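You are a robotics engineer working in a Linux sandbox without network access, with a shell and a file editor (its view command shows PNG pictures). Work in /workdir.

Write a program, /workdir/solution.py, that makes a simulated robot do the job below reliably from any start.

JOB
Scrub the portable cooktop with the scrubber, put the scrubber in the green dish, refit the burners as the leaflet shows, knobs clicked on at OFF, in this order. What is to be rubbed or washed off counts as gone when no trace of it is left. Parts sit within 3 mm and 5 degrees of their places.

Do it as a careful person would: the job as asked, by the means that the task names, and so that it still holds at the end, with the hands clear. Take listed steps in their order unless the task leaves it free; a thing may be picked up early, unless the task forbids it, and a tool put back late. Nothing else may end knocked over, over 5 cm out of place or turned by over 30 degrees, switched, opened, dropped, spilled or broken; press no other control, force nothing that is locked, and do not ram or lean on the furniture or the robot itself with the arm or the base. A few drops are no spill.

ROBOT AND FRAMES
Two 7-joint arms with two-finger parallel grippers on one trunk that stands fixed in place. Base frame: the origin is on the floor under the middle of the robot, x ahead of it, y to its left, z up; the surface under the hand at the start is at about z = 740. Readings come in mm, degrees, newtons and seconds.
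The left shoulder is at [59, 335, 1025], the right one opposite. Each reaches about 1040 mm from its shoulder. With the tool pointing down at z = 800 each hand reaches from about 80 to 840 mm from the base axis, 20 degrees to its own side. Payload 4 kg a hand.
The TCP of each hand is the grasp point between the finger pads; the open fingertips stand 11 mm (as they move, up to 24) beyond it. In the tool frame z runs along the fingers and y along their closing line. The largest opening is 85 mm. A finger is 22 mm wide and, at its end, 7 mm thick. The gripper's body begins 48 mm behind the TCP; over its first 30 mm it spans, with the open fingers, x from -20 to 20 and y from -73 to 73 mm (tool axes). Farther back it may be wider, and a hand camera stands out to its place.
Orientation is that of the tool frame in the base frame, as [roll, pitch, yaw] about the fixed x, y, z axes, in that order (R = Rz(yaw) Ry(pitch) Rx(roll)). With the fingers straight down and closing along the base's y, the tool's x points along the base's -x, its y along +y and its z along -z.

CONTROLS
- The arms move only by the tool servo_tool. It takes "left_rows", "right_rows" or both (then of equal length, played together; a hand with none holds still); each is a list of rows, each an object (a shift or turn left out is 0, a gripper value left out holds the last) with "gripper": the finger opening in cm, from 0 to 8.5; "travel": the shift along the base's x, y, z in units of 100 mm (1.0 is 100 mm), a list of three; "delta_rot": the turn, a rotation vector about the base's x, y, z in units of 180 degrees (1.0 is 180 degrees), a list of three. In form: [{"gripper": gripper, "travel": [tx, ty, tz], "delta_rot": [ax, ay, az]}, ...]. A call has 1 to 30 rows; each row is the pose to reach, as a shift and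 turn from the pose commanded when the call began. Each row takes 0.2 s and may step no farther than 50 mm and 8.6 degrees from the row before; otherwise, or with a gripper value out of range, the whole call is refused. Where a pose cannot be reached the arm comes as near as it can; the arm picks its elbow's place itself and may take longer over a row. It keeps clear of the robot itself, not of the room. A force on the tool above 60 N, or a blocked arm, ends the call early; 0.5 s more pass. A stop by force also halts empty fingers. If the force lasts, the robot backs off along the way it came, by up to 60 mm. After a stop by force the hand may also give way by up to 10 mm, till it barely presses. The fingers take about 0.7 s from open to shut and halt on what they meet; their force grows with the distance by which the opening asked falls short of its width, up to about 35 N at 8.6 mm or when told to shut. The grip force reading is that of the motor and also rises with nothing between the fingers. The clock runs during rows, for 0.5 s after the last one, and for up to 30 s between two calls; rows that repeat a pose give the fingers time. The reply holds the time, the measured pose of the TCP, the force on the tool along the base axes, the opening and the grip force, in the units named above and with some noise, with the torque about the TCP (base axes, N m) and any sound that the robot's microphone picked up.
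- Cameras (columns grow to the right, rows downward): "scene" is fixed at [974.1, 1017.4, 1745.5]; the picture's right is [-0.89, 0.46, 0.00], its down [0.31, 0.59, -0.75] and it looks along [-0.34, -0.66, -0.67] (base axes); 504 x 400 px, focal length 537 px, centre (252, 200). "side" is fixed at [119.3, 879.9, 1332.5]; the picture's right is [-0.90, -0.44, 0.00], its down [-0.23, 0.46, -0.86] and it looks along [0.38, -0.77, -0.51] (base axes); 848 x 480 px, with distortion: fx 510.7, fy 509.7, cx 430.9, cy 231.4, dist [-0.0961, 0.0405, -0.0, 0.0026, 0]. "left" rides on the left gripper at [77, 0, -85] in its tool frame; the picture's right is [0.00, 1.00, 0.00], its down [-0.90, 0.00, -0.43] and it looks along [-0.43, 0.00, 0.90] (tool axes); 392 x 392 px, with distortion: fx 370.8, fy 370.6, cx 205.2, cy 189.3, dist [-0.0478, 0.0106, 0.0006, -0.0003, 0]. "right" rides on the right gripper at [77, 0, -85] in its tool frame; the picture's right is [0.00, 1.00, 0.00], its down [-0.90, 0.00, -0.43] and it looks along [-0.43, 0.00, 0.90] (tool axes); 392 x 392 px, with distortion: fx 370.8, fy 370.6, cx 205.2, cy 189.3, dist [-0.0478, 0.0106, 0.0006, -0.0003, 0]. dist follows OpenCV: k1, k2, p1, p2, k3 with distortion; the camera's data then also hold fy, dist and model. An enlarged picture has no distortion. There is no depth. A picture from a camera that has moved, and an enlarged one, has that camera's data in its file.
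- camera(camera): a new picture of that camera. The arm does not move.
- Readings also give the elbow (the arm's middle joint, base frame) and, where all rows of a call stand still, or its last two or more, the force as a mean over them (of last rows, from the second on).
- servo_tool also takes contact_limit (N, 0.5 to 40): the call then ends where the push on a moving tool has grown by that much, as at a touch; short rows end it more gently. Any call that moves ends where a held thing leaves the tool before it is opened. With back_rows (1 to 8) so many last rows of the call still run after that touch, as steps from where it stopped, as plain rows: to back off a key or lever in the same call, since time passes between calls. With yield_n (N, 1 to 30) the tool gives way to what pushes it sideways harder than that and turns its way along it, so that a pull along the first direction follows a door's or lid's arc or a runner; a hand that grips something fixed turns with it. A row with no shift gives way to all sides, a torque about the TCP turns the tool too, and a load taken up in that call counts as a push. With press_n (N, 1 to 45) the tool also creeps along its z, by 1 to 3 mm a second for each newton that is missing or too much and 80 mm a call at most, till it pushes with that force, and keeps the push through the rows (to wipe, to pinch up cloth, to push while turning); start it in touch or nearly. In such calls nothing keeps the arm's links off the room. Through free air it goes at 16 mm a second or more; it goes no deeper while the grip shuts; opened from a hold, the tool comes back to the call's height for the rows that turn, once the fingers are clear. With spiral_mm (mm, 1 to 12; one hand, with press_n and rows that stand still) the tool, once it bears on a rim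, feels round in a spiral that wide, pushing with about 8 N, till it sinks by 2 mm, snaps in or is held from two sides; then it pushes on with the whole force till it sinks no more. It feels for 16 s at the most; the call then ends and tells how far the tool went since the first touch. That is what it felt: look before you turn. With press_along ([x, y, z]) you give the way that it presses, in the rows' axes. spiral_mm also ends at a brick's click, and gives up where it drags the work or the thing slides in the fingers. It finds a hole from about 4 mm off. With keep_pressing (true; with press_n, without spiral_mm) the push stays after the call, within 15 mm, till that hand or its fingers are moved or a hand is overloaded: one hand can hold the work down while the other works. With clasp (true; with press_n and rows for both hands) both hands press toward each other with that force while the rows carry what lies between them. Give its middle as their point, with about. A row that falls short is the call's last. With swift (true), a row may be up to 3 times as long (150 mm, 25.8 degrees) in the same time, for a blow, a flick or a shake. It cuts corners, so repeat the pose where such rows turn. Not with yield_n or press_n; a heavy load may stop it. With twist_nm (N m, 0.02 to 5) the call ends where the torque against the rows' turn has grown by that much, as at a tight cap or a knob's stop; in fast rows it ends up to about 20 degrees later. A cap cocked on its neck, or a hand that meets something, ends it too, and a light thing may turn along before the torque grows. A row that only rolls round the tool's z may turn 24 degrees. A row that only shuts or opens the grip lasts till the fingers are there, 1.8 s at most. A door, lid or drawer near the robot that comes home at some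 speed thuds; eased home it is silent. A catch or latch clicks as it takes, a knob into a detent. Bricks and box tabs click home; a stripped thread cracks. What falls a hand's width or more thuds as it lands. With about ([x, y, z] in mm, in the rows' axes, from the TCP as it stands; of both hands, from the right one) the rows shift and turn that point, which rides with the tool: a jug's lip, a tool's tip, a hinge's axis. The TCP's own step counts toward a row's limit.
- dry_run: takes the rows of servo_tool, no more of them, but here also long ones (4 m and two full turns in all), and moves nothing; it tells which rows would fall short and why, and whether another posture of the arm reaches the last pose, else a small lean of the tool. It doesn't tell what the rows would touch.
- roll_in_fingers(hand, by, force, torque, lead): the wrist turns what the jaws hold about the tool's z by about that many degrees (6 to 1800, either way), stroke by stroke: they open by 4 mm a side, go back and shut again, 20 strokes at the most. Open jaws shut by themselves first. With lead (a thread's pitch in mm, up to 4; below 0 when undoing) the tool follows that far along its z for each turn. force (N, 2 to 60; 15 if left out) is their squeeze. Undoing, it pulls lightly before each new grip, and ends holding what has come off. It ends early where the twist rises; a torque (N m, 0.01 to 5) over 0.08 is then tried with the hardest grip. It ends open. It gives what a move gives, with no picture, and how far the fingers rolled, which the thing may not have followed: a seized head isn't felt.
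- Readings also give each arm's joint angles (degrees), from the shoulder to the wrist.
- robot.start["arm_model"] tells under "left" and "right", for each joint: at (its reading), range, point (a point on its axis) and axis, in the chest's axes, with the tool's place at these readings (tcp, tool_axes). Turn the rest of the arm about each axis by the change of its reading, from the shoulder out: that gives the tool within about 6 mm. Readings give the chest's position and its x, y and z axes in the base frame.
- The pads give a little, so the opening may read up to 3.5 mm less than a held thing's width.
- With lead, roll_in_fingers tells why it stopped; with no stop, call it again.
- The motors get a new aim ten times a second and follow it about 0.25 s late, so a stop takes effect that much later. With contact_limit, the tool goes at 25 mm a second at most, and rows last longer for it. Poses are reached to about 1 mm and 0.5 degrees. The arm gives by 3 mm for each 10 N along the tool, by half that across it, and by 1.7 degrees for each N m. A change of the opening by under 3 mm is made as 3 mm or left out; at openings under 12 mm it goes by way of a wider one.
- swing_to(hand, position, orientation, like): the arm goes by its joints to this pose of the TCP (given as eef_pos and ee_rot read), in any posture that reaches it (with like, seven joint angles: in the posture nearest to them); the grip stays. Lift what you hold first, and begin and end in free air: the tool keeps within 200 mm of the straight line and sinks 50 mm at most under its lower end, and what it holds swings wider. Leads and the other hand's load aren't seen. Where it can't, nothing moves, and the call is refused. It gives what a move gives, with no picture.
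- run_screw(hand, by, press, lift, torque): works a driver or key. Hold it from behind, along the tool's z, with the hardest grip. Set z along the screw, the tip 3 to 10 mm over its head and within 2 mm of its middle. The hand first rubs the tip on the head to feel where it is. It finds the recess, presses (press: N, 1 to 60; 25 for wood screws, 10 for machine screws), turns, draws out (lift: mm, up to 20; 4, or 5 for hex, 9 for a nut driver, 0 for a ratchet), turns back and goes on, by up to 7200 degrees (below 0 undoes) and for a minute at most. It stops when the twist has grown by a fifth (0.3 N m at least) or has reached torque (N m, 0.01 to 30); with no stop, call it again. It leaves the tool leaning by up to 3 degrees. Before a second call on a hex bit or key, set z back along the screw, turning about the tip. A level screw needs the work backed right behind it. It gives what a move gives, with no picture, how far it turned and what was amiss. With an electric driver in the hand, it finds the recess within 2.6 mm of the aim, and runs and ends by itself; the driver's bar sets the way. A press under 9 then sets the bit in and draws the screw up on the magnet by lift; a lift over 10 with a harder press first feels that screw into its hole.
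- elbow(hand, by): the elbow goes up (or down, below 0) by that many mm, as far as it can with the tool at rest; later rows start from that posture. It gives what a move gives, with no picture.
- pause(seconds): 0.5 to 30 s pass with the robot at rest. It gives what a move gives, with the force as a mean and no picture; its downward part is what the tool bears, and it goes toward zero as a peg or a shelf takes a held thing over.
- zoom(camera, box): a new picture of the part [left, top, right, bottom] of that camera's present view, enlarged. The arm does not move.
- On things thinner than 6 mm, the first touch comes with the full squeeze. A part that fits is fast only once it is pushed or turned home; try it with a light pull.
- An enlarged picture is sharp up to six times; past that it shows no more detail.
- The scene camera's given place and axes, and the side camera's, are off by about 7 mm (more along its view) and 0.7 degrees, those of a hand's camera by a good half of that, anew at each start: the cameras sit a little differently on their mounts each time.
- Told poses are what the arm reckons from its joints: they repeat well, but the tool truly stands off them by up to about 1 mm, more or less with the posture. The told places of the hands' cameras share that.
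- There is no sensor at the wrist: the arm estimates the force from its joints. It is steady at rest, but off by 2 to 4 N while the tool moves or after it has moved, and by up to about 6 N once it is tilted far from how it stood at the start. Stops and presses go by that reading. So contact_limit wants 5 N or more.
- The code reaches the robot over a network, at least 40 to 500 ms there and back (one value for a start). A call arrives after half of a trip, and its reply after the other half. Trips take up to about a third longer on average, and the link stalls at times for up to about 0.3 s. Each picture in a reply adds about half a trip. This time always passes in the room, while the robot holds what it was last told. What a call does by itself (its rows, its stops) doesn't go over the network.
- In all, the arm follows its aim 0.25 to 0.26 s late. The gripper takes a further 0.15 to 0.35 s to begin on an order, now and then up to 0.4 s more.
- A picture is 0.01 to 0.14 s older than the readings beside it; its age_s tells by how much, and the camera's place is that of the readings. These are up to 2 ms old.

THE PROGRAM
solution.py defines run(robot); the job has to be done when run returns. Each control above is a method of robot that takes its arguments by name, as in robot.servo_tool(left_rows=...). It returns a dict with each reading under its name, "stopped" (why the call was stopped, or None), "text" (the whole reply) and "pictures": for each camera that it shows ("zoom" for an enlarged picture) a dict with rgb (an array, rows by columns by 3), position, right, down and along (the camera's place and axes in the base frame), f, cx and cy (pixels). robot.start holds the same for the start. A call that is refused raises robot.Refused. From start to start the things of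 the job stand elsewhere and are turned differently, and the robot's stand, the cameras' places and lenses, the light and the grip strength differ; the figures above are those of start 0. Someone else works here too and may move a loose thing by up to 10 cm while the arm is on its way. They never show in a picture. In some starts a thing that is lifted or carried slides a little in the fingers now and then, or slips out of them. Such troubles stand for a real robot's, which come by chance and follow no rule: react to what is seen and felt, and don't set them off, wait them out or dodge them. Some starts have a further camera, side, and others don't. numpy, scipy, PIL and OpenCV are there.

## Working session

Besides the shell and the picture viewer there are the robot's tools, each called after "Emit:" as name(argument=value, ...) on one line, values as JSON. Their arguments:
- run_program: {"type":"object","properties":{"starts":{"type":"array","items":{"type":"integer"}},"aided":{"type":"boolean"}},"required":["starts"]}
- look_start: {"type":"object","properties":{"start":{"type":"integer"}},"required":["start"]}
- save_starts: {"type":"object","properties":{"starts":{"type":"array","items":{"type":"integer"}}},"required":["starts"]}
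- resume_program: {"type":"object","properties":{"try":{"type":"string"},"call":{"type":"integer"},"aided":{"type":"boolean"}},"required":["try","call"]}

Start 0 reads:
t: 0.0
left_eef_pos: [461.5, 286.8, 1045.3]
left_ee_rot: [180.0, 0.0, 180.0]
left_contact_force: [0.0, 0.0, 0.0]
left_torque: [0.0, 0.0, 0.0]
left_width: 85.2
left_grasp_force: 0.2
left_joint angles: [-10.3, 15.1, -21.2, 90.2, 5.6, 75.8, 168.3]
left_elbow: [164.1, 355.0, 1431.9]
right_eef_pos: [437.8, -140.3, 1119.2]
right_ee_rot: [-179.9, 0.0, 180.0]
right_contact_force: [0.0, 0.0, 0.0]
right_torque: [0.0, 0.0, 0.0]
right_width: 85.2
right_grasp_force: 0.0
right_joint angles: [2.7, 18.1, -34.7, 74.6, 10.2, 90.4, 144.0]
right_elbow: [187.9, -329.9, 1426.1]
chest position: [-0.1, -0.1, 1024.8]
chest axes: [[1.0, 0.0004, 0.0], [-0.0004, 1.0, 0.0], [0.0, 0.0, 1.0]]
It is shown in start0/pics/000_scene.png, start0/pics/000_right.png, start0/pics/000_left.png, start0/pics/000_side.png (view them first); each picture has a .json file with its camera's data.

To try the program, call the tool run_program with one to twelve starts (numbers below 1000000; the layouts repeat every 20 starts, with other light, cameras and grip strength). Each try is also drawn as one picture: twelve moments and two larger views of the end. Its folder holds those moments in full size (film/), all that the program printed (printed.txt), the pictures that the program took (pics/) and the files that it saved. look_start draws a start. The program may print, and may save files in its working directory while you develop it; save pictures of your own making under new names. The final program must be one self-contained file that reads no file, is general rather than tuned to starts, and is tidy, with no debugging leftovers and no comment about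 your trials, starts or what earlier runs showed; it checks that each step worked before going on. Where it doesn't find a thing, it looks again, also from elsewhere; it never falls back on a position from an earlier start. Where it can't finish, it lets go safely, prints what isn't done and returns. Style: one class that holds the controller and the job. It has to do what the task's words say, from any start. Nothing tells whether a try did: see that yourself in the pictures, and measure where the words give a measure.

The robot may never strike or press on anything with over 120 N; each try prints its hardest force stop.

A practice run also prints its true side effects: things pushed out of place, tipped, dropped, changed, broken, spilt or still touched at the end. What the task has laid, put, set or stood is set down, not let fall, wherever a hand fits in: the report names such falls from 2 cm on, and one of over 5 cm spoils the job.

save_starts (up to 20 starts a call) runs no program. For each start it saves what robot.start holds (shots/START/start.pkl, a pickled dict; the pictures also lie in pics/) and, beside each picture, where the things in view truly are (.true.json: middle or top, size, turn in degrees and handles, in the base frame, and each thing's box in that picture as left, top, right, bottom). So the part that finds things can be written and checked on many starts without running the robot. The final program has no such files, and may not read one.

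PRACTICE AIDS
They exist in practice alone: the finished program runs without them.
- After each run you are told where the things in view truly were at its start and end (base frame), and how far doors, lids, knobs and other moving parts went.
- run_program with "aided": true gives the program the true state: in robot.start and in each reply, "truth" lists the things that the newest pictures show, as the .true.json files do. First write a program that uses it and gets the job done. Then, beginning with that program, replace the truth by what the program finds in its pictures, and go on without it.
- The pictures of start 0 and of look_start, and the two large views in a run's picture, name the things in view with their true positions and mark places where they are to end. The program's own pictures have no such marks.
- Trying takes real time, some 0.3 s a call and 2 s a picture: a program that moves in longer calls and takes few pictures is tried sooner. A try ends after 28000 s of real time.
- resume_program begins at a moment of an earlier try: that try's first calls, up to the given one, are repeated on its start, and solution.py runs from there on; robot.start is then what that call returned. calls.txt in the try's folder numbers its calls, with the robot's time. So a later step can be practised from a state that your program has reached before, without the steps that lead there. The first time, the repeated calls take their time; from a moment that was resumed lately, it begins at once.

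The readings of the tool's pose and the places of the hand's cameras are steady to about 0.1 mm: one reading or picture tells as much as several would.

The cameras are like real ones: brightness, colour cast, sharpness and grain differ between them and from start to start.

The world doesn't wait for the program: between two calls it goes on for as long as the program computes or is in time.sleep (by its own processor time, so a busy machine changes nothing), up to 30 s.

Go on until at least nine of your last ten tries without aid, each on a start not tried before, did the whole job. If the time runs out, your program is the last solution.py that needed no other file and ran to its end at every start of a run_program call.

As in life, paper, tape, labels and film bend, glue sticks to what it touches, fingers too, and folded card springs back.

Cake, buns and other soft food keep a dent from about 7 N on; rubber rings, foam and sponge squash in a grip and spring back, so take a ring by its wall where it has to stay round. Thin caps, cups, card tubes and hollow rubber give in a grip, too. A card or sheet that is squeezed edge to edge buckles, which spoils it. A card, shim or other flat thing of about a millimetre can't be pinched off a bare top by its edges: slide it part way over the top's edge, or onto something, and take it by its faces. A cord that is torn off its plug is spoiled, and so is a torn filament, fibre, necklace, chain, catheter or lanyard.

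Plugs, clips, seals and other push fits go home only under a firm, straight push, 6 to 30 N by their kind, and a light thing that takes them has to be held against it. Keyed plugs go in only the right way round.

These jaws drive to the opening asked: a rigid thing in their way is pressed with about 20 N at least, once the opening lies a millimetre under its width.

```bash
cd /workdir; ls -laR . | head -60; for f in start0/pics/*.json; do echo $f; cat $f; echo; done; nproc; free -g; python3 -V; pip list 2>/dev/null
```

```text
.:
total 16
drwxr-xr-x  4 agent agent 4096 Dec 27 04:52 .
drwxr-xr-x 22 root  root  4096 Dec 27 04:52 ..
drwxr-xr-x  2 agent agent 4096 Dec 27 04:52 pics
drwxr-xr-x  3 agent agent 4096 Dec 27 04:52 start0

./pics:
total 8
drwxr-xr-x 2 agent agent 4096 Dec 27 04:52 .
drwxr-xr-x 4 agent agent 4096 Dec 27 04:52 ..

./start0:
total 12
drwxr-xr-x 3 agent agent 4096 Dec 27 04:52 .
drwxr-xr-x 4 agent agent 4096 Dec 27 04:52 ..
drwxr-xr-x 2 agent agent 4096 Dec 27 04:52 pics

./start0/pics:
total 1160
drwxr-xr-x 2 agent agent   4096 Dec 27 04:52 .
drwxr-xr-x 3 agent agent   4096 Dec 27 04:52 ..
-rw-r--r-- 1 agent agent    271 Jan  1  1970 000_left.json
-rw-r--r-- 1 agent agent 224661 Jan  1  1970 000_left.png
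-rw-r--r-- 1 agent agent    275 Jan  1  1970 000_right.json
-rw-r--r-- 1 agent agent 181313 Jan  1  1970 000_right.png
-rw-r--r-- 1 agent agent    196 Jan  1  1970 000_scene.json
-rw-r--r-- 1 agent agent 292079 Jan  1  1970 000_scene.png
-rw-r--r-- 1 agent agent    273 Jan  1  1970 000_side.json
-rw-r--r-- 1 agent agent 455538 Jan  1  1970 000_side.png
start0/pics/000_left.json
{"position": [384.7, 288.1, 1129.9], "right": [-0.0001, 1.0, 0.0012], "down": [0.9023, -0.0004, 0.431], "along": [0.431, 0.0012, -0.9023], "f": 370.8, "cx": 205.2, "cy": 189.3, "fy": 370.6, "dist": [-0.0478, 0.0106, 0.0006, -0.0003, 0], "model": "radial", "age_s": 0.021}
start0/pics/000_right.json
{"position": [361.0, -140.0, 1203.9], "right": [-0.0004, 1.0, -0.0004], "down": [0.9025, 0.0005, 0.4308], "along": [0.4308, -0.0002, -0.9025], "f": 370.8, "cx": 205.2, "cy": 189.3, "fy": 370.6, "dist": [-0.0478, 0.0106, 0.0006, -0.0003, 0], "model": "radial", "age_s": 0.037}
start0/pics/000_scene.json
{"position": [974.1, 1017.4, 1745.5], "right": [-0.8886, 0.4587, 0.0], "down": [0.3054, 0.5917, -0.746], "along": [-0.3422, -0.6629, -0.6659], "f": 537.2, "cx": 252.0, "cy": 200.0, "age_s": 0.113}
start0/pics/000_side.json
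{"position": [119.3, 879.9, 1332.5], "right": [-0.8958, -0.4445, 0.0], "down": [-0.2282, 0.4599, -0.8582], "along": [0.3814, -0.7687, -0.5134], "f": 510.7, "cx": 430.9, "cy": 231.4, "fy": 509.7, "dist": [-0.0961, 0.0405, -0.0, 0.0026, 0], "model": "radial", "age_s": 0.084}
2
               total        used        free      shared  buff/cache   available
Mem:               3           0           3           0           0           3
Swap:              0           0           0
Python 3.13.15
```

View /workdir/start0/pics/000_scene.png

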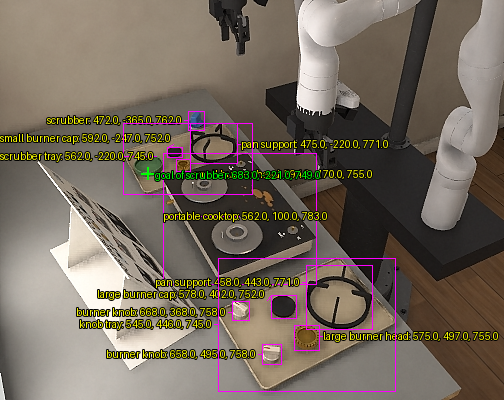

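View /workdir/start0/pics/000_side.png

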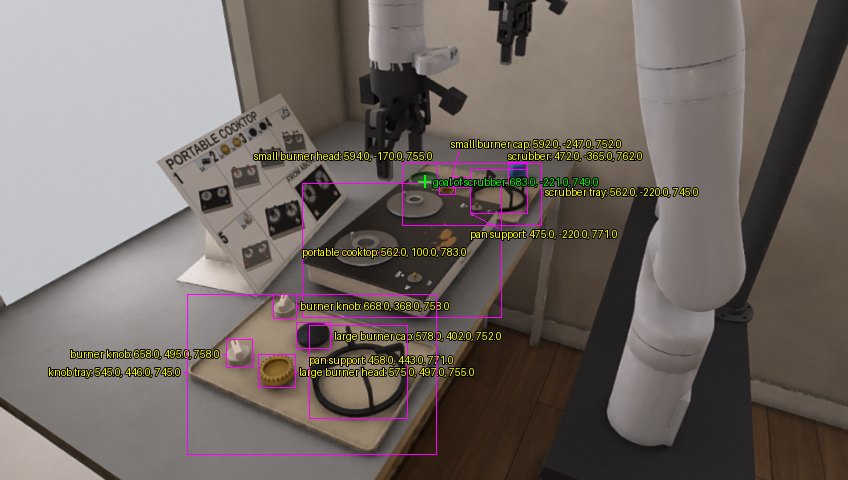

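View /workdir/start0/pics/000_left.png

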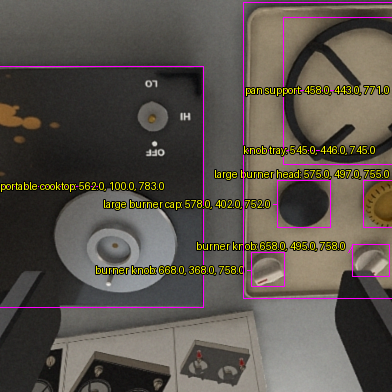

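View /workdir/start0/pics/000_right.png

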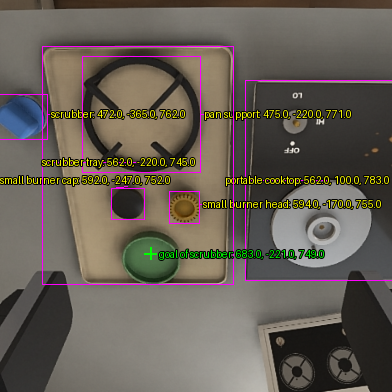

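Emit:
save_starts(starts=[0,1,2,3,4,5,6,7,8,9,10,11,12,13,14,15,16,17,18,19])

```text
shots/0: start.pkl, pics/000_scene.true.json, pics/000_right.true.json, pics/000_left.true.json, pics/000_side.true.json
shots/1: start.pkl, pics/000_scene.true.json, pics/000_right.true.json, pics/000_left.true.json, pics/000_side.true.json
shots/2: start.pkl, pics/000_scene.true.json, pics/000_right.true.json, pics/000_left.true.json, pics/000_side.true.json
shots/3: start.pkl, pics/000_scene.true.json, pics/000_right.true.json, pics/000_left.true.json, pics/000_side.true.json
shots/4: start.pkl, pics/000_scene.true.json, pics/000_right.true.json, pics/000_left.true.json, pics/000_side.true.json
shots/5: start.pkl, pics/000_scene.true.json, pics/000_right.true.json, pics/000_left.true.json, pics/000_side.true.json
shots/6: start.pkl, pics/000_scene.true.json, pics/000_right.true.json, pics/000_left.true.json, pics/000_side.true.json
shots/7: start.pkl, pics/000_scene.true.json, pics/000_right.true.json, pics/000_left.true.json, pics/000_side.true.json
shots/8: start.pkl, pics/000_scene.true.json, pics/000_right.true.json, pics/000_left.true.json, pics/000_side.true.json
shots/9: start.pkl, pics/000_scene.true.json, pics/000_right.true.json, pics/000_left.true.json, pics/000_side.true.json
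shots/10: start.pkl, pics/000_scene.true.json, pics/000_right.true.json, pics/000_left.true.json, pics/000_side.true.json
shots/11: start.pkl, pics/000_scene.true.json, pics/000_right.true.json, pics/000_left.true.json, pics/000_side.true.json
shots/12: start.pkl, pics/000_scene.true.json, pics/000_right.true.json, pics/000_left.true.json, pics/000_side.true.json
shots/13: start.pkl, pics/000_scene.true.json, pics/000_right.true.json, pics/000_left.true.json, pics/000_side.true.json
shots/14: start.pkl, pics/000_scene.true.json, pics/000_right.true.json, pics/000_left.true.json, pics/000_side.true.json
shots/15: start.pkl, pics/000_scene.true.json, pics/000_right.true.json, pics/000_left.true.json, pics/000_side.true.json
shots/16: start.pkl, pics/000_scene.true.json, pics/000_right.true.json, pics/000_left.true.json, pics/000_side.true.json
shots/17: start.pkl, pics/000_scene.true.json, pics/000_right.true.json, pics/000_left.true.json, pics/000_side.true.json
shots/18: start.pkl, pics/000_scene.true.json, pics/000_right.true.json, pics/000_left.true.json, pics/000_side.true.json
shots/19: start.pkl, pics/000_scene.true.json, pics/000_right.true.json, pics/000_left.true.json, pics/000_side.true.json
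```

```bash
cd /workdir; ls shots/0 shots/0/pics; python3 -c "
import pickle,json
d=pickle.load(open('shots/0/start.pkl','rb'))
for k,v in d.items():
    if k=='pictures':
        for c,p in v.items(): print(c,{a:(b if a!='rgb' else b.shape) for a,b in p.items()})
    else: print(k,repr(v))
"; cat shots/0/pics/000_scene.true.json; python3 -c "import numpy,scipy,cv2,PIL;print(numpy.__version__,scipy.__version__,cv2.__version__,PIL.__version__)"; python3 -c "import matplotlib; print(matplotlib.__version__)"
```

```text
shots/0:
pics
start.pkl

shots/0/pics:
000_left.json
000_left.png
000_left.true.json
000_right.json
000_right.png
000_right.true.json
000_scene.json
000_scene.png
000_scene.true.json
000_side.json
000_side.png
000_side.true.json
stopped None
text 't: 0.0\nleft_eef_pos: [461.5, 286.8, 1045.3]\nleft_ee_rot: [180.0, 0.0, 180.0]\nleft_contact_force: [0.0, 0.0, 0.0]\nleft_torque: [0.0, 0.0, 0.0]\nleft_width: 85.2\nleft_grasp_force: 0.2\nleft_joint angles: [-10.3, 15.1, -21.2, 90.2, 5.6, 75.8, 168.3]\nleft_elbow: [164.1, 355.0, 1431.9]\nright_eef_pos: [437.8, -140.3, 1119.2]\nright_ee_rot: [-179.9, 0.0, 180.0]\nright_contact_force: [0.0, 0.0, 0.0]\nright_torque: [0.0, 0.0, 0.0]\nright_width: 85.2\nright_grasp_force: 0.0\nright_joint angles: [2.7, 18.1, -34.7, 74.6, 10.2, 90.4, 144.0]\nright_elbow: [187.9, -329.9, 1426.1]\nchest position: [-0.1, -0.1, 1024.8]\nchest axes: [[1.0, 0.0004, 0.0], [-0.0004, 1.0, 0.0], [0.0, 0.0, 1.0]]'
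t 0.0
left_eef_pos [461.5, 286.8, 1045.3]
left_ee_rot [180.0, 0.0, 180.0]
left_contact_force [0.0, 0.0, 0.0]
left_torque [0.0, 0.0, 0.0]
left_width 85.2
left_grasp_force 0.2
left_joint angles [-10.3, 15.1, -21.2, 90.2, 5.6, 75.8, 168.3]
left_elbow [164.1, 355.0, 1431.9]
right_eef_pos [437.8, -140.3, 1119.2]
right_ee_rot [-179.9, 0.0, 180.0]
right_contact_force [0.0, 0.0, 0.0]
right_torque [0.0, 0.0, 0.0]
right_width 85.2
right_grasp_force 0.0
right_joint angles [2.7, 18.1, -34.7, 74.6, 10.2, 90.4, 144.0]
right_elbow [187.9, -329.9, 1426.1]
chest position [-0.1, -0.1, 1024.8]
chest axes [[1.0, 0.0004, 0.0], [-0.0004, 1.0, 0.0], [0.0, 0.0, 1.0]]
scene {'position': array([ 974.1, 1017.4, 1745.5]), 'right': array([-0.8886,  0.4587,  0.    ]), 'down': array([ 0.3054,  0.5917, -0.746 ]), 'along': array([-0.3422, -0.6629, -0.6659]), 'f': 537.2, 'cx': 252.0, 'cy': 200.0, 'age_s': 0.113, 'rgb': (400, 504, 3)}
right {'position': array([ 361. , -140. , 1203.9]), 'right': array([-4.e-04,  1.e+00, -4.e-04]), 'down': array([9.025e-01, 5.000e-04, 4.308e-01]), 'along': array([ 4.308e-01, -2.000e-04, -9.025e-01]), 'f': 370.8, 'cx': 205.2, 'cy': 189.3, 'fy': 370.6, 'dist': array([-0.0478,  0.0106,  0.0006, -0.0003,  0.    ]), 'model': 'radial', 'age_s': 0.037, 'rgb': (392, 392, 3)}
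left {'position': array([ 384.7,  288.1, 1129.9]), 'right': array([-1.0e-04,  1.0e+00,  1.2e-03]), 'down': array([ 9.023e-01, -4.000e-04,  4.310e-01]), 'along': array([ 0.431 ,  0.0012, -0.9023]), 'f': 370.8, 'cx': 205.2, 'cy': 189.3, 'fy': 370.6, 'dist': array([-0.0478,  0.0106,  0.0006, -0.0003,  0.    ]), 'model': 'radial', 'age_s': 0.021, 'rgb': (392, 392, 3)}
side {'position': array([ 119.3,  879.9, 1332.5]), 'right': array([-0.8958, -0.4445,  0.    ]), 'down': array([-0.2282,  0.4599, -0.8582]), 'along': array([ 0.3814, -0.7687, -0.5134]), 'f': 510.7, 'cx': 430.9, 'cy': 231.4, 'fy': 509.7, 'dist': array([-0.0961,  0.0405, -0.    ,  0.0026,  0.    ]), 'model': 'radial', 'age_s': 0.084, 'rgb': (480, 848, 3)}
arm_model {'left': {'at': [-10.26, 15.06, -21.2, 90.25, 5.58, 75.75, 168.33], 'range': [[-175.0, 175.0], [-126.0, 126.0], [-175.0, 175.0], [2.0, 145.0], [-175.0, 175.0], [-117.0, 117.0], [-175.0, 175.0]], 'point': [[60.0, 330.0, -128.4], [59.0, 335.3, 0.0], [111.7, 351.3, 203.2], [164.4, 354.8, 406.9], [361.1, 307.8, 356.1], [461.6, 286.9, 330.0], [461.5, 286.7, 162.6]], 'axis': [[0.0, 0.0, -1.0], [-0.1781, 0.984, 0.0], [0.2557, 0.0463, 0.9656], [0.1776, 0.9796, -0.094], [0.9492, -0.1957, -0.2465], [0.202, 0.9794, 0.0003], [-0.0003, 0.0003, -1.0]], 'slides': [False, False, False, False, False, False, False], 'tcp': [461.5, 286.8, 20.5], 'tool_axes': [[-1.0, -0.0003, 0.0003], [-0.0003, 1.0, 0.0003], [-0.0003, 0.0003, -1.0]]}, 'right': {'at': [2.75, 18.11, -34.68, 74.6, 10.22, 90.38, 144.01], 'range': [[-175.0, 175.0], [-126.0, 126.0], [-175.0, 175.0], [2.0, 145.0], [-175.0, 175.0], [-117.0, 117.0], [-175.0, 175.0]], 'point': [[60.0, -330.0, -128.4], [60.3, -335.4, 0.0], [125.9, -338.6, 200.0], [187.5, -330.4, 401.0], [352.4, -202.8, 403.4], [438.0, -140.3, 404.0],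 [437.8, -140.4, 236.6]], 'axis': [[0.0, 0.0, 1.0], [-0.0479, 0.9989, 0.0], [-0.3105, -0.0149, -0.9505], [-0.5796, 0.7955, 0.1768], [-0.8089, -0.588, -0.0059], [-0.588, 0.8089, -0.0006], [0.0003, 0.001, 1.0]], 'slides': [False, False, False, False, False, False, False], 'tcp': [437.8, -140.5, 94.5], 'tool_axes': [[-1.0, -0.0005, 0.0003], [-0.0005, 1.0, -0.001], [-0.0003, -0.001, -1.0]]}}
{"time_s": 0.0, "things": [{"name": "scrubber", "centre": [472.0, -365.0, 762.0], "size": [50.0, 50.0, 45.0], "yaw": 135.0, "tilt": 0, "foot_top_z": [740.0, 785.0], "box": [188, 111, 204, 130]}, {"name": "portable cooktop", "centre": [562.0, 100.0, 783.0], "size": [378.0, 274.0, 87.0], "yaw": -90.0, "tilt": 0, "foot_top_z": [740.0, 827.0], "box": [163, 153, 316, 284]}, {"name": "green dish", "top": [683.0, -221.0, 749.0], "size": [68.0, 68.0], "yaw": -178.0}, {"name": "large burner head", "centre": [575.0, 497.0, 755.0], "size": [52.0, 52.0, 22.0], "yaw": -88.0, "tilt": 0, "foot_top_z": [744.0, 766.0], "box": [294, 325, 319, 350]}, {"name": "large burner cap", "centre": [578.0, 402.0, 752.0], "size": [56.0, 56.0, 16.0], "yaw": -88.0, "tilt": 0, "foot_top_z": [744.0, 759.0], "box": [271, 295, 296, 318]}, {"name": "pan support", "centre": [458.0, 443.0, 771.0], "size": [144.0, 144.0, 54.0], "yaw": -88.0, "tilt": 0, "foot_top_z": [744.0, 798.0], "box": [306, 265, 372, 329]}, {"name": "small burner head", "centre": [594.0, -170.0, 755.0], "size": [40.0, 40.0, 22.0], "yaw": -90.0, "tilt": 0, "foot_top_z": [744.0, 766.0], "box": [176, 159, 190, 171]}, {"name": "small burner cap", "centre": [592.0, -247.0, 752.0], "size": [44.0, 44.0, 16.0], "yaw": -81.0, "tilt": 0, "foot_top_z": [744.0, 759.0], "box": [167, 147, 182, 157]}, {"name": "pan support", "centre": [475.0, -220.0, 771.0], "size": [144.0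, 144.0, 54.0], "yaw": -90.0, "tilt": 0, "foot_top_z": [744.0, 798.0], "box": [190, 123, 237, 163]}, {"name": "burner knob", "centre": [658.0, 495.0, 758.0], "size": [38.0, 38.0, 28.0], "yaw": -123.0, "tilt": 0, "foot_top_z": [744.0, 771.0], "box": [262, 344, 281, 364]}, {"name": "burner knob", "centre": [668.0, 368.0, 758.0], "size": [38.0, 38.0, 28.0], "yaw": -152.0, "tilt": 0, "foot_top_z": [744.0, 771.0], "box": [232, 301, 249, 320]}, {"name": "knob tray", "centre": [545.0, 446.0, 745.0], "size": [220.0, 340.0, 11.0], "yaw": -88.0, "tilt": 0, "foot_top_z": [740.0, 751.0], "box": [218, 258, 395, 391]}, {"name": "scrubber tray", "centre": [562.0, -220.0, 745.0], "size": [220.0, 340.0, 11.0], "yaw": -90.0, "tilt": 0, "foot_top_z": [740.0, 751.0], "box": [123, 123, 252, 194]}]}2.3.5 1.16.1 4.12.0 12.3.0Traceback (most recent call last):
  File "<string>", line 1, in <module>
    import matplotlib; print(matplotlib.__version__)
    ^^^^^^^^^^^^^^^^^
ModuleNotFoundError: No module named 'matplotlib'
```

```bash
cd /workdir; cat > tab.py <<'E'
import json,glob,pickle
for s in range(20):
    d=pickle.load(open(f'shots/{s}/start.pkl','rb'))
    T={}
    for f in glob.glob(f'shots/{s}/pics/*.true.json'):
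        for t in json.load(open(f))['things']:
            T[(t['name'],tuple(t.get('centre',t.get('top'))))]=t
    print('==',s,list(d['pictures']),d['left_eef_pos'],d['right_eef_pos'],d['pictures']['scene']['position'],d['pictures']['left']['f'],d['pictures']['right']['f'])
    for k in sorted(T):
        t=T[k]
        print('   ',k[0],k[1],t['size'],t['yaw'],t.get('foot_top_z'),[x for x in t if x not in('name','centre','size','yaw','tilt','foot_top_z','box','top')])
E
python3 tab.py | head -150
```

```text
== 0 ['scene', 'right', 'left', 'side'] [461.5, 286.8, 1045.3] [437.8, -140.3, 1119.2] [ 974.1 1017.4 1745.5] 370.8 370.8
    burner knob (658.0, 495.0, 758.0) [38.0, 38.0, 28.0] -123.0 [744.0, 771.0] []
    burner knob (668.0, 368.0, 758.0) [38.0, 38.0, 28.0] -152.0 [744.0, 771.0] []
    green dish (683.0, -221.0, 749.0) [68.0, 68.0] -178.0 None []
    knob tray (545.0, 446.0, 745.0) [220.0, 340.0, 11.0] -88.0 [740.0, 751.0] []
    large burner cap (578.0, 402.0, 752.0) [56.0, 56.0, 16.0] -88.0 [744.0, 759.0] []
    large burner head (575.0, 497.0, 755.0) [52.0, 52.0, 22.0] -88.0 [744.0, 766.0] []
    pan support (458.0, 443.0, 771.0) [144.0, 144.0, 54.0] -88.0 [744.0, 798.0] []
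    pan support (475.0, -220.0, 771.0) [144.0, 144.0, 54.0] -90.0 [744.0, 798.0] []
    portable cooktop (562.0, 100.0, 783.0) [378.0, 274.0, 87.0] -90.0 [740.0, 827.0] []
    scrubber (472.0, -365.0, 762.0) [50.0, 50.0, 45.0] 135.0 [740.0, 785.0] []
    scrubber tray (562.0, -220.0, 745.0) [220.0, 340.0, 11.0] -90.0 [740.0, 751.0] []
    small burner cap (592.0, -247.0, 752.0) [44.0, 44.0, 16.0] -81.0 [744.0, 759.0] []
    small burner head (594.0, -170.0, 755.0) [40.0, 40.0, 22.0] -90.0 [744.0, 766.0] []
== 1 ['scene', 'right', 'left', 'side'] [509.6, 269.5, 1039.9] [500.7, -211.1, 1044.7] [ 201.7  904.6 1477.7] 370.8 370.8
    burner knob (515.0, 371.0, 758.0) [38.0, 38.0, 28.0] -65.0 [744.0, 771.0] []
    burner knob (558.0, 557.0, 754.0) [38.0, 38.0, 28.0] -89.0 [740.0, 767.0] []
    green dish (506.0, -216.0, 749.0) [68.0, 68.0] -92.0 None []
    green dish (506.0, -216.0, 752.0) [84.0, 84.0, 16.0] -92.0 [744.0, 760.0] []
    knob tray (412.0, 390.0, 745.0) [220.0, 340.0, 11.0] -90.0 [740.0, 751.0] []
    large burner cap (444.0, 345.0, 752.0) [56.0, 56.0, 16.0] -90.0 [744.0, 759.0] []
    large burner head (444.0, 440.0, 755.0) [52.0, 52.0, 22.0] -90.0 [744.0, 766.0] []
    pan support (306.0, -276.0, 771.0) [144.0, 144.0, 54.0] -91.0 [744.0, 798.0] []
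    pan support (325.0, 390.0, 771.0) [144.0, 144.0, 54.0] -90.0 [744.0, 798.0] []
    portable cooktop (459.0, 66.0, 783.0) [378.0, 274.0, 87.0] -91.0 [740.0, 827.0] []
    portable cooktop leaflet (755.0, 74.0, 873.0) [420.0, 193.0, 265.0] -92.0 [740.0, 1005.0] []
    scrubber (504.0, -355.0, 766.0) [50.0, 50.0, 45.0] -13.0 [744.0, 789.0] []
    scrubber tray (393.0, -278.0, 745.0) [220.0, 340.0, 11.0] -91.0 [740.0, 751.0] []
    small burner cap (424.0, -323.0, 752.0) [44.0, 44.0, 16.0] -91.0 [744.0, 759.0] []
    small burner head (426.0, -228.0, 755.0) [40.0, 40.0, 22.0] -91.0 [744.0, 766.0] []
== 2 ['scene', 'right', 'left', 'side'] [413.4, 200.9, 1105.0] [431.3, -159.9, 1097.4] [ 121.2  846.9 1543.1] 370.8 370.8
    burner knob (557.0, 525.0, 758.0) [38.0, 38.0, 28.0] 74.0 [744.0, 771.0] []
    burner knob (597.0, 418.0, 758.0) [38.0, 38.0, 28.0] 95.0 [744.0, 771.0] []
    green dish (581.0, -160.0, 749.0) [68.0, 68.0] -87.0 None []
    green dish (581.0, -160.0, 752.0) [84.0, 84.0, 16.0] -87.0 [744.0, 760.0] []
    knob tray (462.0, 440.0, 745.0) [220.0, 340.0, 11.0] -90.0 [740.0, 751.0] []
    large burner cap (494.0, 395.0, 752.0) [56.0, 56.0, 16.0] -90.0 [744.0, 759.0] []
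    large burner head (494.0, 490.0, 755.0) [52.0, 52.0, 22.0] -90.0 [744.0, 766.0] []
    pan support (375.0, 440.0, 771.0) [144.0, 144.0, 54.0] -90.0 [744.0, 798.0] []
    pan support (378.0, -226.0, 771.0) [144.0, 144.0, 54.0] -87.0 [744.0, 798.0] []
    portable cooktop (447.0, 113.0, 783.0) [378.0, 274.0, 87.0] -94.0 [740.0, 827.0] []
    scrubber (601.0, -293.0, 766.0) [50.0, 50.0, 45.0] -143.0 [744.0, 789.0] []
    scrubber tray (465.0, -221.0, 745.0) [220.0, 340.0, 11.0] -87.0 [740.0, 751.0] []
    small burner cap (499.0, -265.0, 752.0) [44.0, 44.0, 16.0] -87.0 [744.0, 759.0] []
    small burner head (494.0, -170.0, 755.0) [40.0, 40.0, 22.0] -87.0 [744.0, 766.0] []
== 3 ['scene', 'right', 'left', 'side'] [433.4, 154.6, 1121.2] [474.1, -265.9, 1092.4] [ 265.5  790.6 1429.7] 370.8 370.8
    burner knob (507.0, 334.0, 758.0) [38.0, 38.0, 28.0] -135.0 [744.0, 771.0] []
    burner knob (541.0, 415.0, 758.0) [38.0, 38.0, 28.0] 143.0 [744.0, 771.0] []
    green dish (523.0, -273.0, 749.0) [68.0, 68.0] -94.0 None []
    green dish (523.0, -273.0, 752.0) [84.0, 84.0, 16.0] -94.0 [744.0, 760.0] []
    knob tray (395.0, 352.0, 745.0) [220.0, 340.0, 11.0] -94.0 [740.0, 751.0] []
    large burner cap (424.0, 305.0, 752.0) [56.0, 56.0, 16.0] -94.0 [744.0, 759.0] []
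    large burner head (430.0, 400.0, 755.0) [52.0, 52.0, 22.0] -94.0 [744.0, 766.0] []
    pan support (308.0, 358.0, 771.0) [144.0, 144.0, 54.0] -94.0 [744.0, 798.0] []
    pan support (312.0, -312.0, 771.0) [144.0, 144.0, 54.0] -94.0 [744.0, 798.0] []
    portable cooktop (379.0, 12.0, 783.0) [378.0, 274.0, 87.0] 89.0 [740.0, 827.0] []
    portable cooktop leaflet (754.0, 45.0, 873.0) [420.0, 193.0, 265.0] -101.0 [740.0, 1005.0] []
    scrubber (536.0, -392.0, 766.0) [50.0, 50.0, 45.0] -50.0 [744.0, 789.0] []
    scrubber tray (399.0, -319.0, 745.0) [220.0, 340.0, 11.0] -94.0 [740.0, 751.0] []
    small burner cap (427.0, -366.0, 752.0) [44.0, 44.0, 16.0] -94.0 [744.0, 759.0] []
    small burner head (434.0, -271.0, 755.0) [40.0, 40.0, 22.0] -94.0 [744.0, 766.0] []
== 4 ['scene', 'right', 'left', 'side'] [483.7, 247.3, 1064.9] [442.1, -126.4, 1124.1] [  57.  899. 1535.] 370.8 370.8
    burner knob (526.0, 625.0, 754.0) [38.0, 38.0, 28.0] 123.0 [740.0, 767.0] []
    burner knob (607.0, 414.0, 758.0) [38.0, 38.0, 28.0] 142.0 [744.0, 771.0] []
    green dish (582.0, -165.0, 749.0) [68.0, 68.0] -90.0 None []
    green dish (582.0, -165.0, 752.0) [84.0, 84.0, 16.0] -90.0 [744.0, 760.0] []
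    knob tray (462.0, 440.0, 745.0) [220.0, 340.0, 11.0] -90.0 [740.0, 751.0] []
    large burner cap (494.0, 395.0, 752.0) [56.0, 56.0, 16.0] -90.0 [744.0, 759.0] []
    large burner head (494.0, 490.0, 755.0) [52.0, 52.0, 22.0] -90.0 [744.0, 766.0] []
    pan support (375.0, -220.0, 771.0) [144.0, 144.0, 54.0] -90.0 [744.0, 798.0] []
    pan support (375.0, 440.0, 771.0) [144.0, 144.0, 54.0] -90.0 [744.0, 798.0] []
    portable cooktop (447.0, 112.0, 783.0) [378.0, 274.0, 87.0] -87.0 [740.0, 827.0] []
    portable cooktop leaflet (782.0, 146.0, 873.0) [420.0, 193.0, 265.0] -84.0 [740.0, 1005.0] []
    scrubber (551.0, -380.0, 762.0) [50.0, 50.0, 45.0] -97.0 [740.0, 785.0] []
    scrubber tray (462.0, -220.0, 745.0) [220.0, 340.0, 11.0] -90.0 [740.0, 751.0] []
    small burner cap (511.0, -250.0, 752.0) [44.0, 44.0, 16.0] -117.0 [744.0, 759.0] []
    small burner head (494.0, -170.0, 755.0) [40.0, 40.0, 22.0] -90.0 [744.0, 766.0] []
== 5 ['scene', 'right', 'left', 'side'] [457.8, 293.1, 1098.5] [425.5, -174.6, 1135.4] [-162.5 1229.3 2081.6] 370.8 370.8
    burner knob (579.0, 439.0, 758.0) [38.0, 38.0, 28.0] -178.0 [744.0, 771.0] []
    burner knob (692.0, 376.0, 754.0) [38.0, 38.0, 28.0] -146.0 [740.0, 767.0] []
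    green dish (582.0, -165.0, 749.0) [68.0, 68.0] -90.0 None []
    green dish (582.0, -165.0, 752.0) [84.0, 84.0, 16.0] -90.0 [744.0, 760.0] []
    knob tray (462.0, 440.0, 745.0) [220.0, 340.0, 11.0] -90.0 [740.0, 751.0] []
    large burner cap (494.0, 395.0, 752.0) [56.0, 56.0, 16.0] -90.0 [744.0, 759.0] []
    large burner head (494.0, 490.0, 755.0) [52.0, 52.0, 22.0] -90.0 [744.0, 766.0] []
    pan support (375.0, -220.0, 771.0) [144.0, 144.0, 54.0] -90.0 [744.0, 798.0] []
    pan support (375.0, 440.0, 771.0) [144.0, 144.0, 54.0] -90.0 [744.0, 798.0] []
    portable cooktop (413.0, 106.0, 783.0) [378.0, 274.0, 87.0] -91.0 [740.0, 827.0] []
    scrubber (535.0, -417.0, 762.0) [50.0, 50.0, 45.0] 7.0 [740.0, 785.0] []
    scrubber tray (462.0, -220.0, 745.0) [220.0, 340.0, 11.0] -90.0 [740.0, 751.0] []
    small burner cap (494.0, -265.0, 752.0) [44.0, 44.0, 16.0] -90.0 [744.0, 759.0] []
    small burner head (498.0, -196.0, 755.0) [40.0, 40.0, 22.0] 131.0 [744.0, 766.0] []
== 6 ['scene', 'right', 'left', 'side'] [497.9, 217.5, 1034.2] [507.9, -193.7, 1048.1] [ 897.1 -403.6 1705.2] 370.8 370.8
    burner knob (587.0, 478.0, 758.0) [38.0, 38.0, 28.0] 70.0 [744.0, 771.0] []
    burner knob (594.0, 319.0, 758.0) [38.0, 38.0, 28.0] 39.0 [744.0, 771.0] []
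    green dish (582.0, -215.0, 749.0) [68.0, 68.0] -90.0 None []
    green dish (582.0, -215.0, 752.0) [84.0, 84.0, 16.0] -90.0 [744.0, 760.0] []
    knob tray (448.0, 384.0, 745.0) [220.0, 340.0, 11.0] -88.0 [740.0, 751.0] []
    large burner cap (481.0, 340.0, 752.0) [56.0, 56.0, 16.0] -88.0 [744.0, 759.0] []
    large burner head (493.0, 413.0, 755.0) [52.0, 52.0, 22.0] 4.0 [744.0, 766.0] []
    pan support (361.0, 380.0, 771.0) [144.0, 144.0, 54.0] -88.0 [744.0, 798.0] []
    pan support (375.0, -270.0, 771.0) [144.0, 144.0, 54.0] -90.0 [744.0, 798.0] []
    portable cooktop (480.0, 56.0, 783.0) [378.0, 274.0, 87.0] -89.0 [740.0, 827.0] []
    portable cooktop leaflet (794.0, 117.0, 873.0) [420.0, 193.0, 265.0] -101.0 [740.0, 1005.0] []
    scrubber (448.0, -459.0, 762.0) [50.0, 50.0, 45.0] -91.0 [740.0, 785.0] []
    scrubber tray (462.0, -270.0, 745.0) [220.0, 340.0, 11.0] -90.0 [740.0, 751.0] []
    small burner cap (510.0, -327.0, 752.0) [44.0, 44.0, 16.0] 42.0 [744.0, 759.0] []
    small burner head (494.0, -220.0, 755.0) [40.0, 40.0, 22.0] -90.0 [744.0, 766.0] []
== 7 ['scene', 'right', 'left', 'side'] [473.6, 265.0, 1065.2] [446.0, -110.4, 1052.1] [-133.3 1116.5 1636.6] 370.8 370.8
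    burner knob (638.0, 524.0, 758.0) [38.0, 38.0, 28.0] -133.0 [744.0, 771.0] []
    burner knob (655.0, 370.0, 758.0) [38.0, 38.0, 28.0] 38.0 [744.0, 771.0] []
    green dish (632.0, -165.0, 749.0) [68.0, 68.0] -90.0 None []
    green dish (632.0, -165.0, 752.0) [84.0, 84.0, 16.0] -90.0 [744.0, 760.0] []
    knob tray (513.0, 449.0, 745.0) [220.0, 340.0, 11.0] -95.0 [740.0, 751.0] []
    large burner cap (541.0, 401.0, 752.0) [56.0, 56.0, 16.0] -95.0 [744.0, 759.0] []
    large burner head (549.0, 496.0, 755.0) [52.0, 52.0, 22.0] -95.0 [744.0, 766.0] []
    pan support (421.0, 424.0, 771.0) [144.0, 144.0, 54.0] 0.0 [744.0, 798.0] []
    pan support (425.0, -220.0, 771.0) [144.0, 144.0, 54.0] -90.0 [744.0, 798.0] []
    portable cooktop (484.0, 109.0, 783.0) [378.0, 274.0, 87.0] -85.0 [740.0, 827.0] []
    scrubber (692.0, -385.0, 762.0) [50.0, 50.0, 45.0] -46.0 [740.0, 785.0] []
    scrubber tray (512.0, -220.0, 745.0) [220.0, 340.0, 11.0] -90.0 [740.0, 751.0] []
    small burner cap (544.0, -265.0, 752.0) [44.0, 44.0, 16.0] -90.0 [744.0, 759.0] []
    small burner head (544.0, -170.0, 755.0) [40.0, 40.0, 22.0] -90.0 [744.0, 766.0] []
== 8 ['scene', 'right', 'left', 'side'] [525.4, 139.4, 1030.2] [471.2, -272.3, 1083.2] [  20.9 -414.3 1668.7] 370.8 370.8
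    burner knob (597.0, 402.0, 758.0) [38.0, 38.0, 28.0] 126.0 [744.0, 771.0] []
    burner knob (601.0, 314.0, 758.0) [38.0, 38.0, 28.0] 125.0 [744.0, 771.0] []
    green dish (589.0, -266.0, 749.0) [68.0, 68.0] -88.0 None []
    green dish (589.0, -266.0, 752.0) [84.0, 84.0, 16.0] -88.0 [744.0, 760.0] []
    knob tray (465.0, 342.0, 745.0) [220.0, 340.0, 11.0] -92.0 [740.0, 751.0] []
    large burner cap (505.0, 281.0, 752.0) [56.0, 56.0, 16.0] 41.0 [744.0, 759.0] []
    large burner head (505.0, 399.0, 755.0) [52.0, 52.0, 22.0] 90.0 [744.0, 766.0] []
    pan support (378.0, 345.0, 771.0) [144.0, 144.0, 54.0] -92.0 [744.0, 798.0] []
    pan support (384.0, -329.0, 771.0) [144.0, 144.0, 54.0] -88.0 [744.0, 798.0] []
    portable cooktop (471.0, 10.0, 783.0) [378.0, 274.0, 87.0] -88.0 [740.0, 827.0] []
    portable cooktop leaflet (810.0, 26.0, 873.0) [420.0, 193.0, 265.0] -93.0 [740.0, 1005.0] []
    scrubber (586.0, -359.0, 766.0) [50.0, 50.0, 45.0] 15.0 [744.0, 789.0] []
    scrubber tray (471.0, -326.0, 745.0) [220.0, 340.0, 11.0] -88.0 [740.0, 751.0] []
    small burner cap (512.0, -357.0, 752.0) [44.0, 44.0, 16.0] -14.0 [744.0, 759.0] []
    small burner head (501.0, -274.0, 755.0) [40.0, 40.0, 22.0] -88.0 [744.0, 766.0] []
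== 9 ['scene', 'right', 'left', 'side'] [464.0, 282.3, 1094.3] [365.5, -88.1, 1134.0] [ 123.7 1210.6 1691. ] 370.8 370.8
    burner knob (555.0, 474.0, 758.0) [38.0, 38.0, 28.0] -144.0 [744.0, 771.0] []
    burner knob (712.0, 530.0, 754.0) [38.0, 38.0, 28.0] 158.0 [740.0, 767.0] []
    green dish (592.0, -162.0, 749.0) [68.0, 68.0] -91.0 None []
    knob tray (440.0, 437.0, 745.0) [220.0, 340.0, 11.0] -89.0 [740.0, 751.0] []
    large burner cap (472.0, 393.0, 752.0) [56.0, 56.0, 16.0] -89.0 [744.0, 759.0] []
    large burner head (471.0, 488.0, 755.0) [52.0, 52.0, 22.0] -89.0 [744.0, 766.0] []
    pan support (353.0, 436.0, 771.0) [144.0, 144.0, 54.0] -89.0 [744.0, 798.0] []
    pan support (384.0, -214.0, 771.0) [144.0, 144.0, 54.0] -91.0 [744.0, 798.0] []
    portable cooktop (418.0, 114.0, 783.0) [378.0, 274.0, 87.0] -92.0 [740.0, 827.0] []
    portable cooktop leaflet (783.0, 151.0, 873.0) [420.0, 193.0, 265.0] -107.0 [740.0, 1005.0] []Traceback (most recent call last):
  File "/workdir/tab.py", line 11, in <module>
    print('   ',k[0],k[1],t['size'],t['yaw'],t.get('foot_top_z'),[x for x in t if x not in('name','centre','size','yaw','tilt','foot_top_z','box','top')])
    ~~~~~^^^^^^^^^^^^^^^^^^^^^^^^^^^^^^^^^^^^^^^^^^^^^^^^^^^^^^^^^^^^^^^^^^^^^^^^^^^^^^^^^^^^^^^^^^^^^^^^^^^^^^^^^^^^^^^^^^^^^^^^^^^^^^^^^^^^^^^^^^^^^^^^^
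BrokenPipeError: [Errno 32] Broken pipe
```

```bash
cd /workdir; mkdir -p v; cat > mont.py <<'E'
import cv2,numpy as np,sys
def mont(ims,cols,scale=1):
    h=max(i.shape[0] for i in ims);w=max(i.shape[1] for i in ims)
    rows=(len(ims)+cols-1)//cols
    M=np.zeros((rows*h,cols*w,3),np.uint8)
    for k,i in enumerate(ims):
        M[k//cols*h:k//cols*h+i.shape[0],k%cols*w:k%cols*w+i.shape[1]]=i
    if scale!=1: M=cv2.resize(M,None,fx=scale,fy=scale,interpolation=cv2.INTER_AREA if scale<1 else cv2.INTER_CUBIC)
    return M
if __name__=='__main__':
    out,cols,scale=sys.argv[1],int(sys.argv[2]),float(sys.argv[3])
    ims=[]
    for f in sys.argv[4:]:
        i=cv2.imread(f); cv2.putText(i,'/'.join(f.split('/')[-3::2])[-28:],(3,12),0,0.4,(0,255,255),1); ims.append(i)
    cv2.imwrite(out,mont(ims,cols,scale))
E
python3 mont.py v/a.png 4 1 shots/{0..11}/pics/000_scene.png; python3 mont.py v/b.png 4 1 shots/{12..19}/pics/000_scene.png
```

```text
(no output)
```

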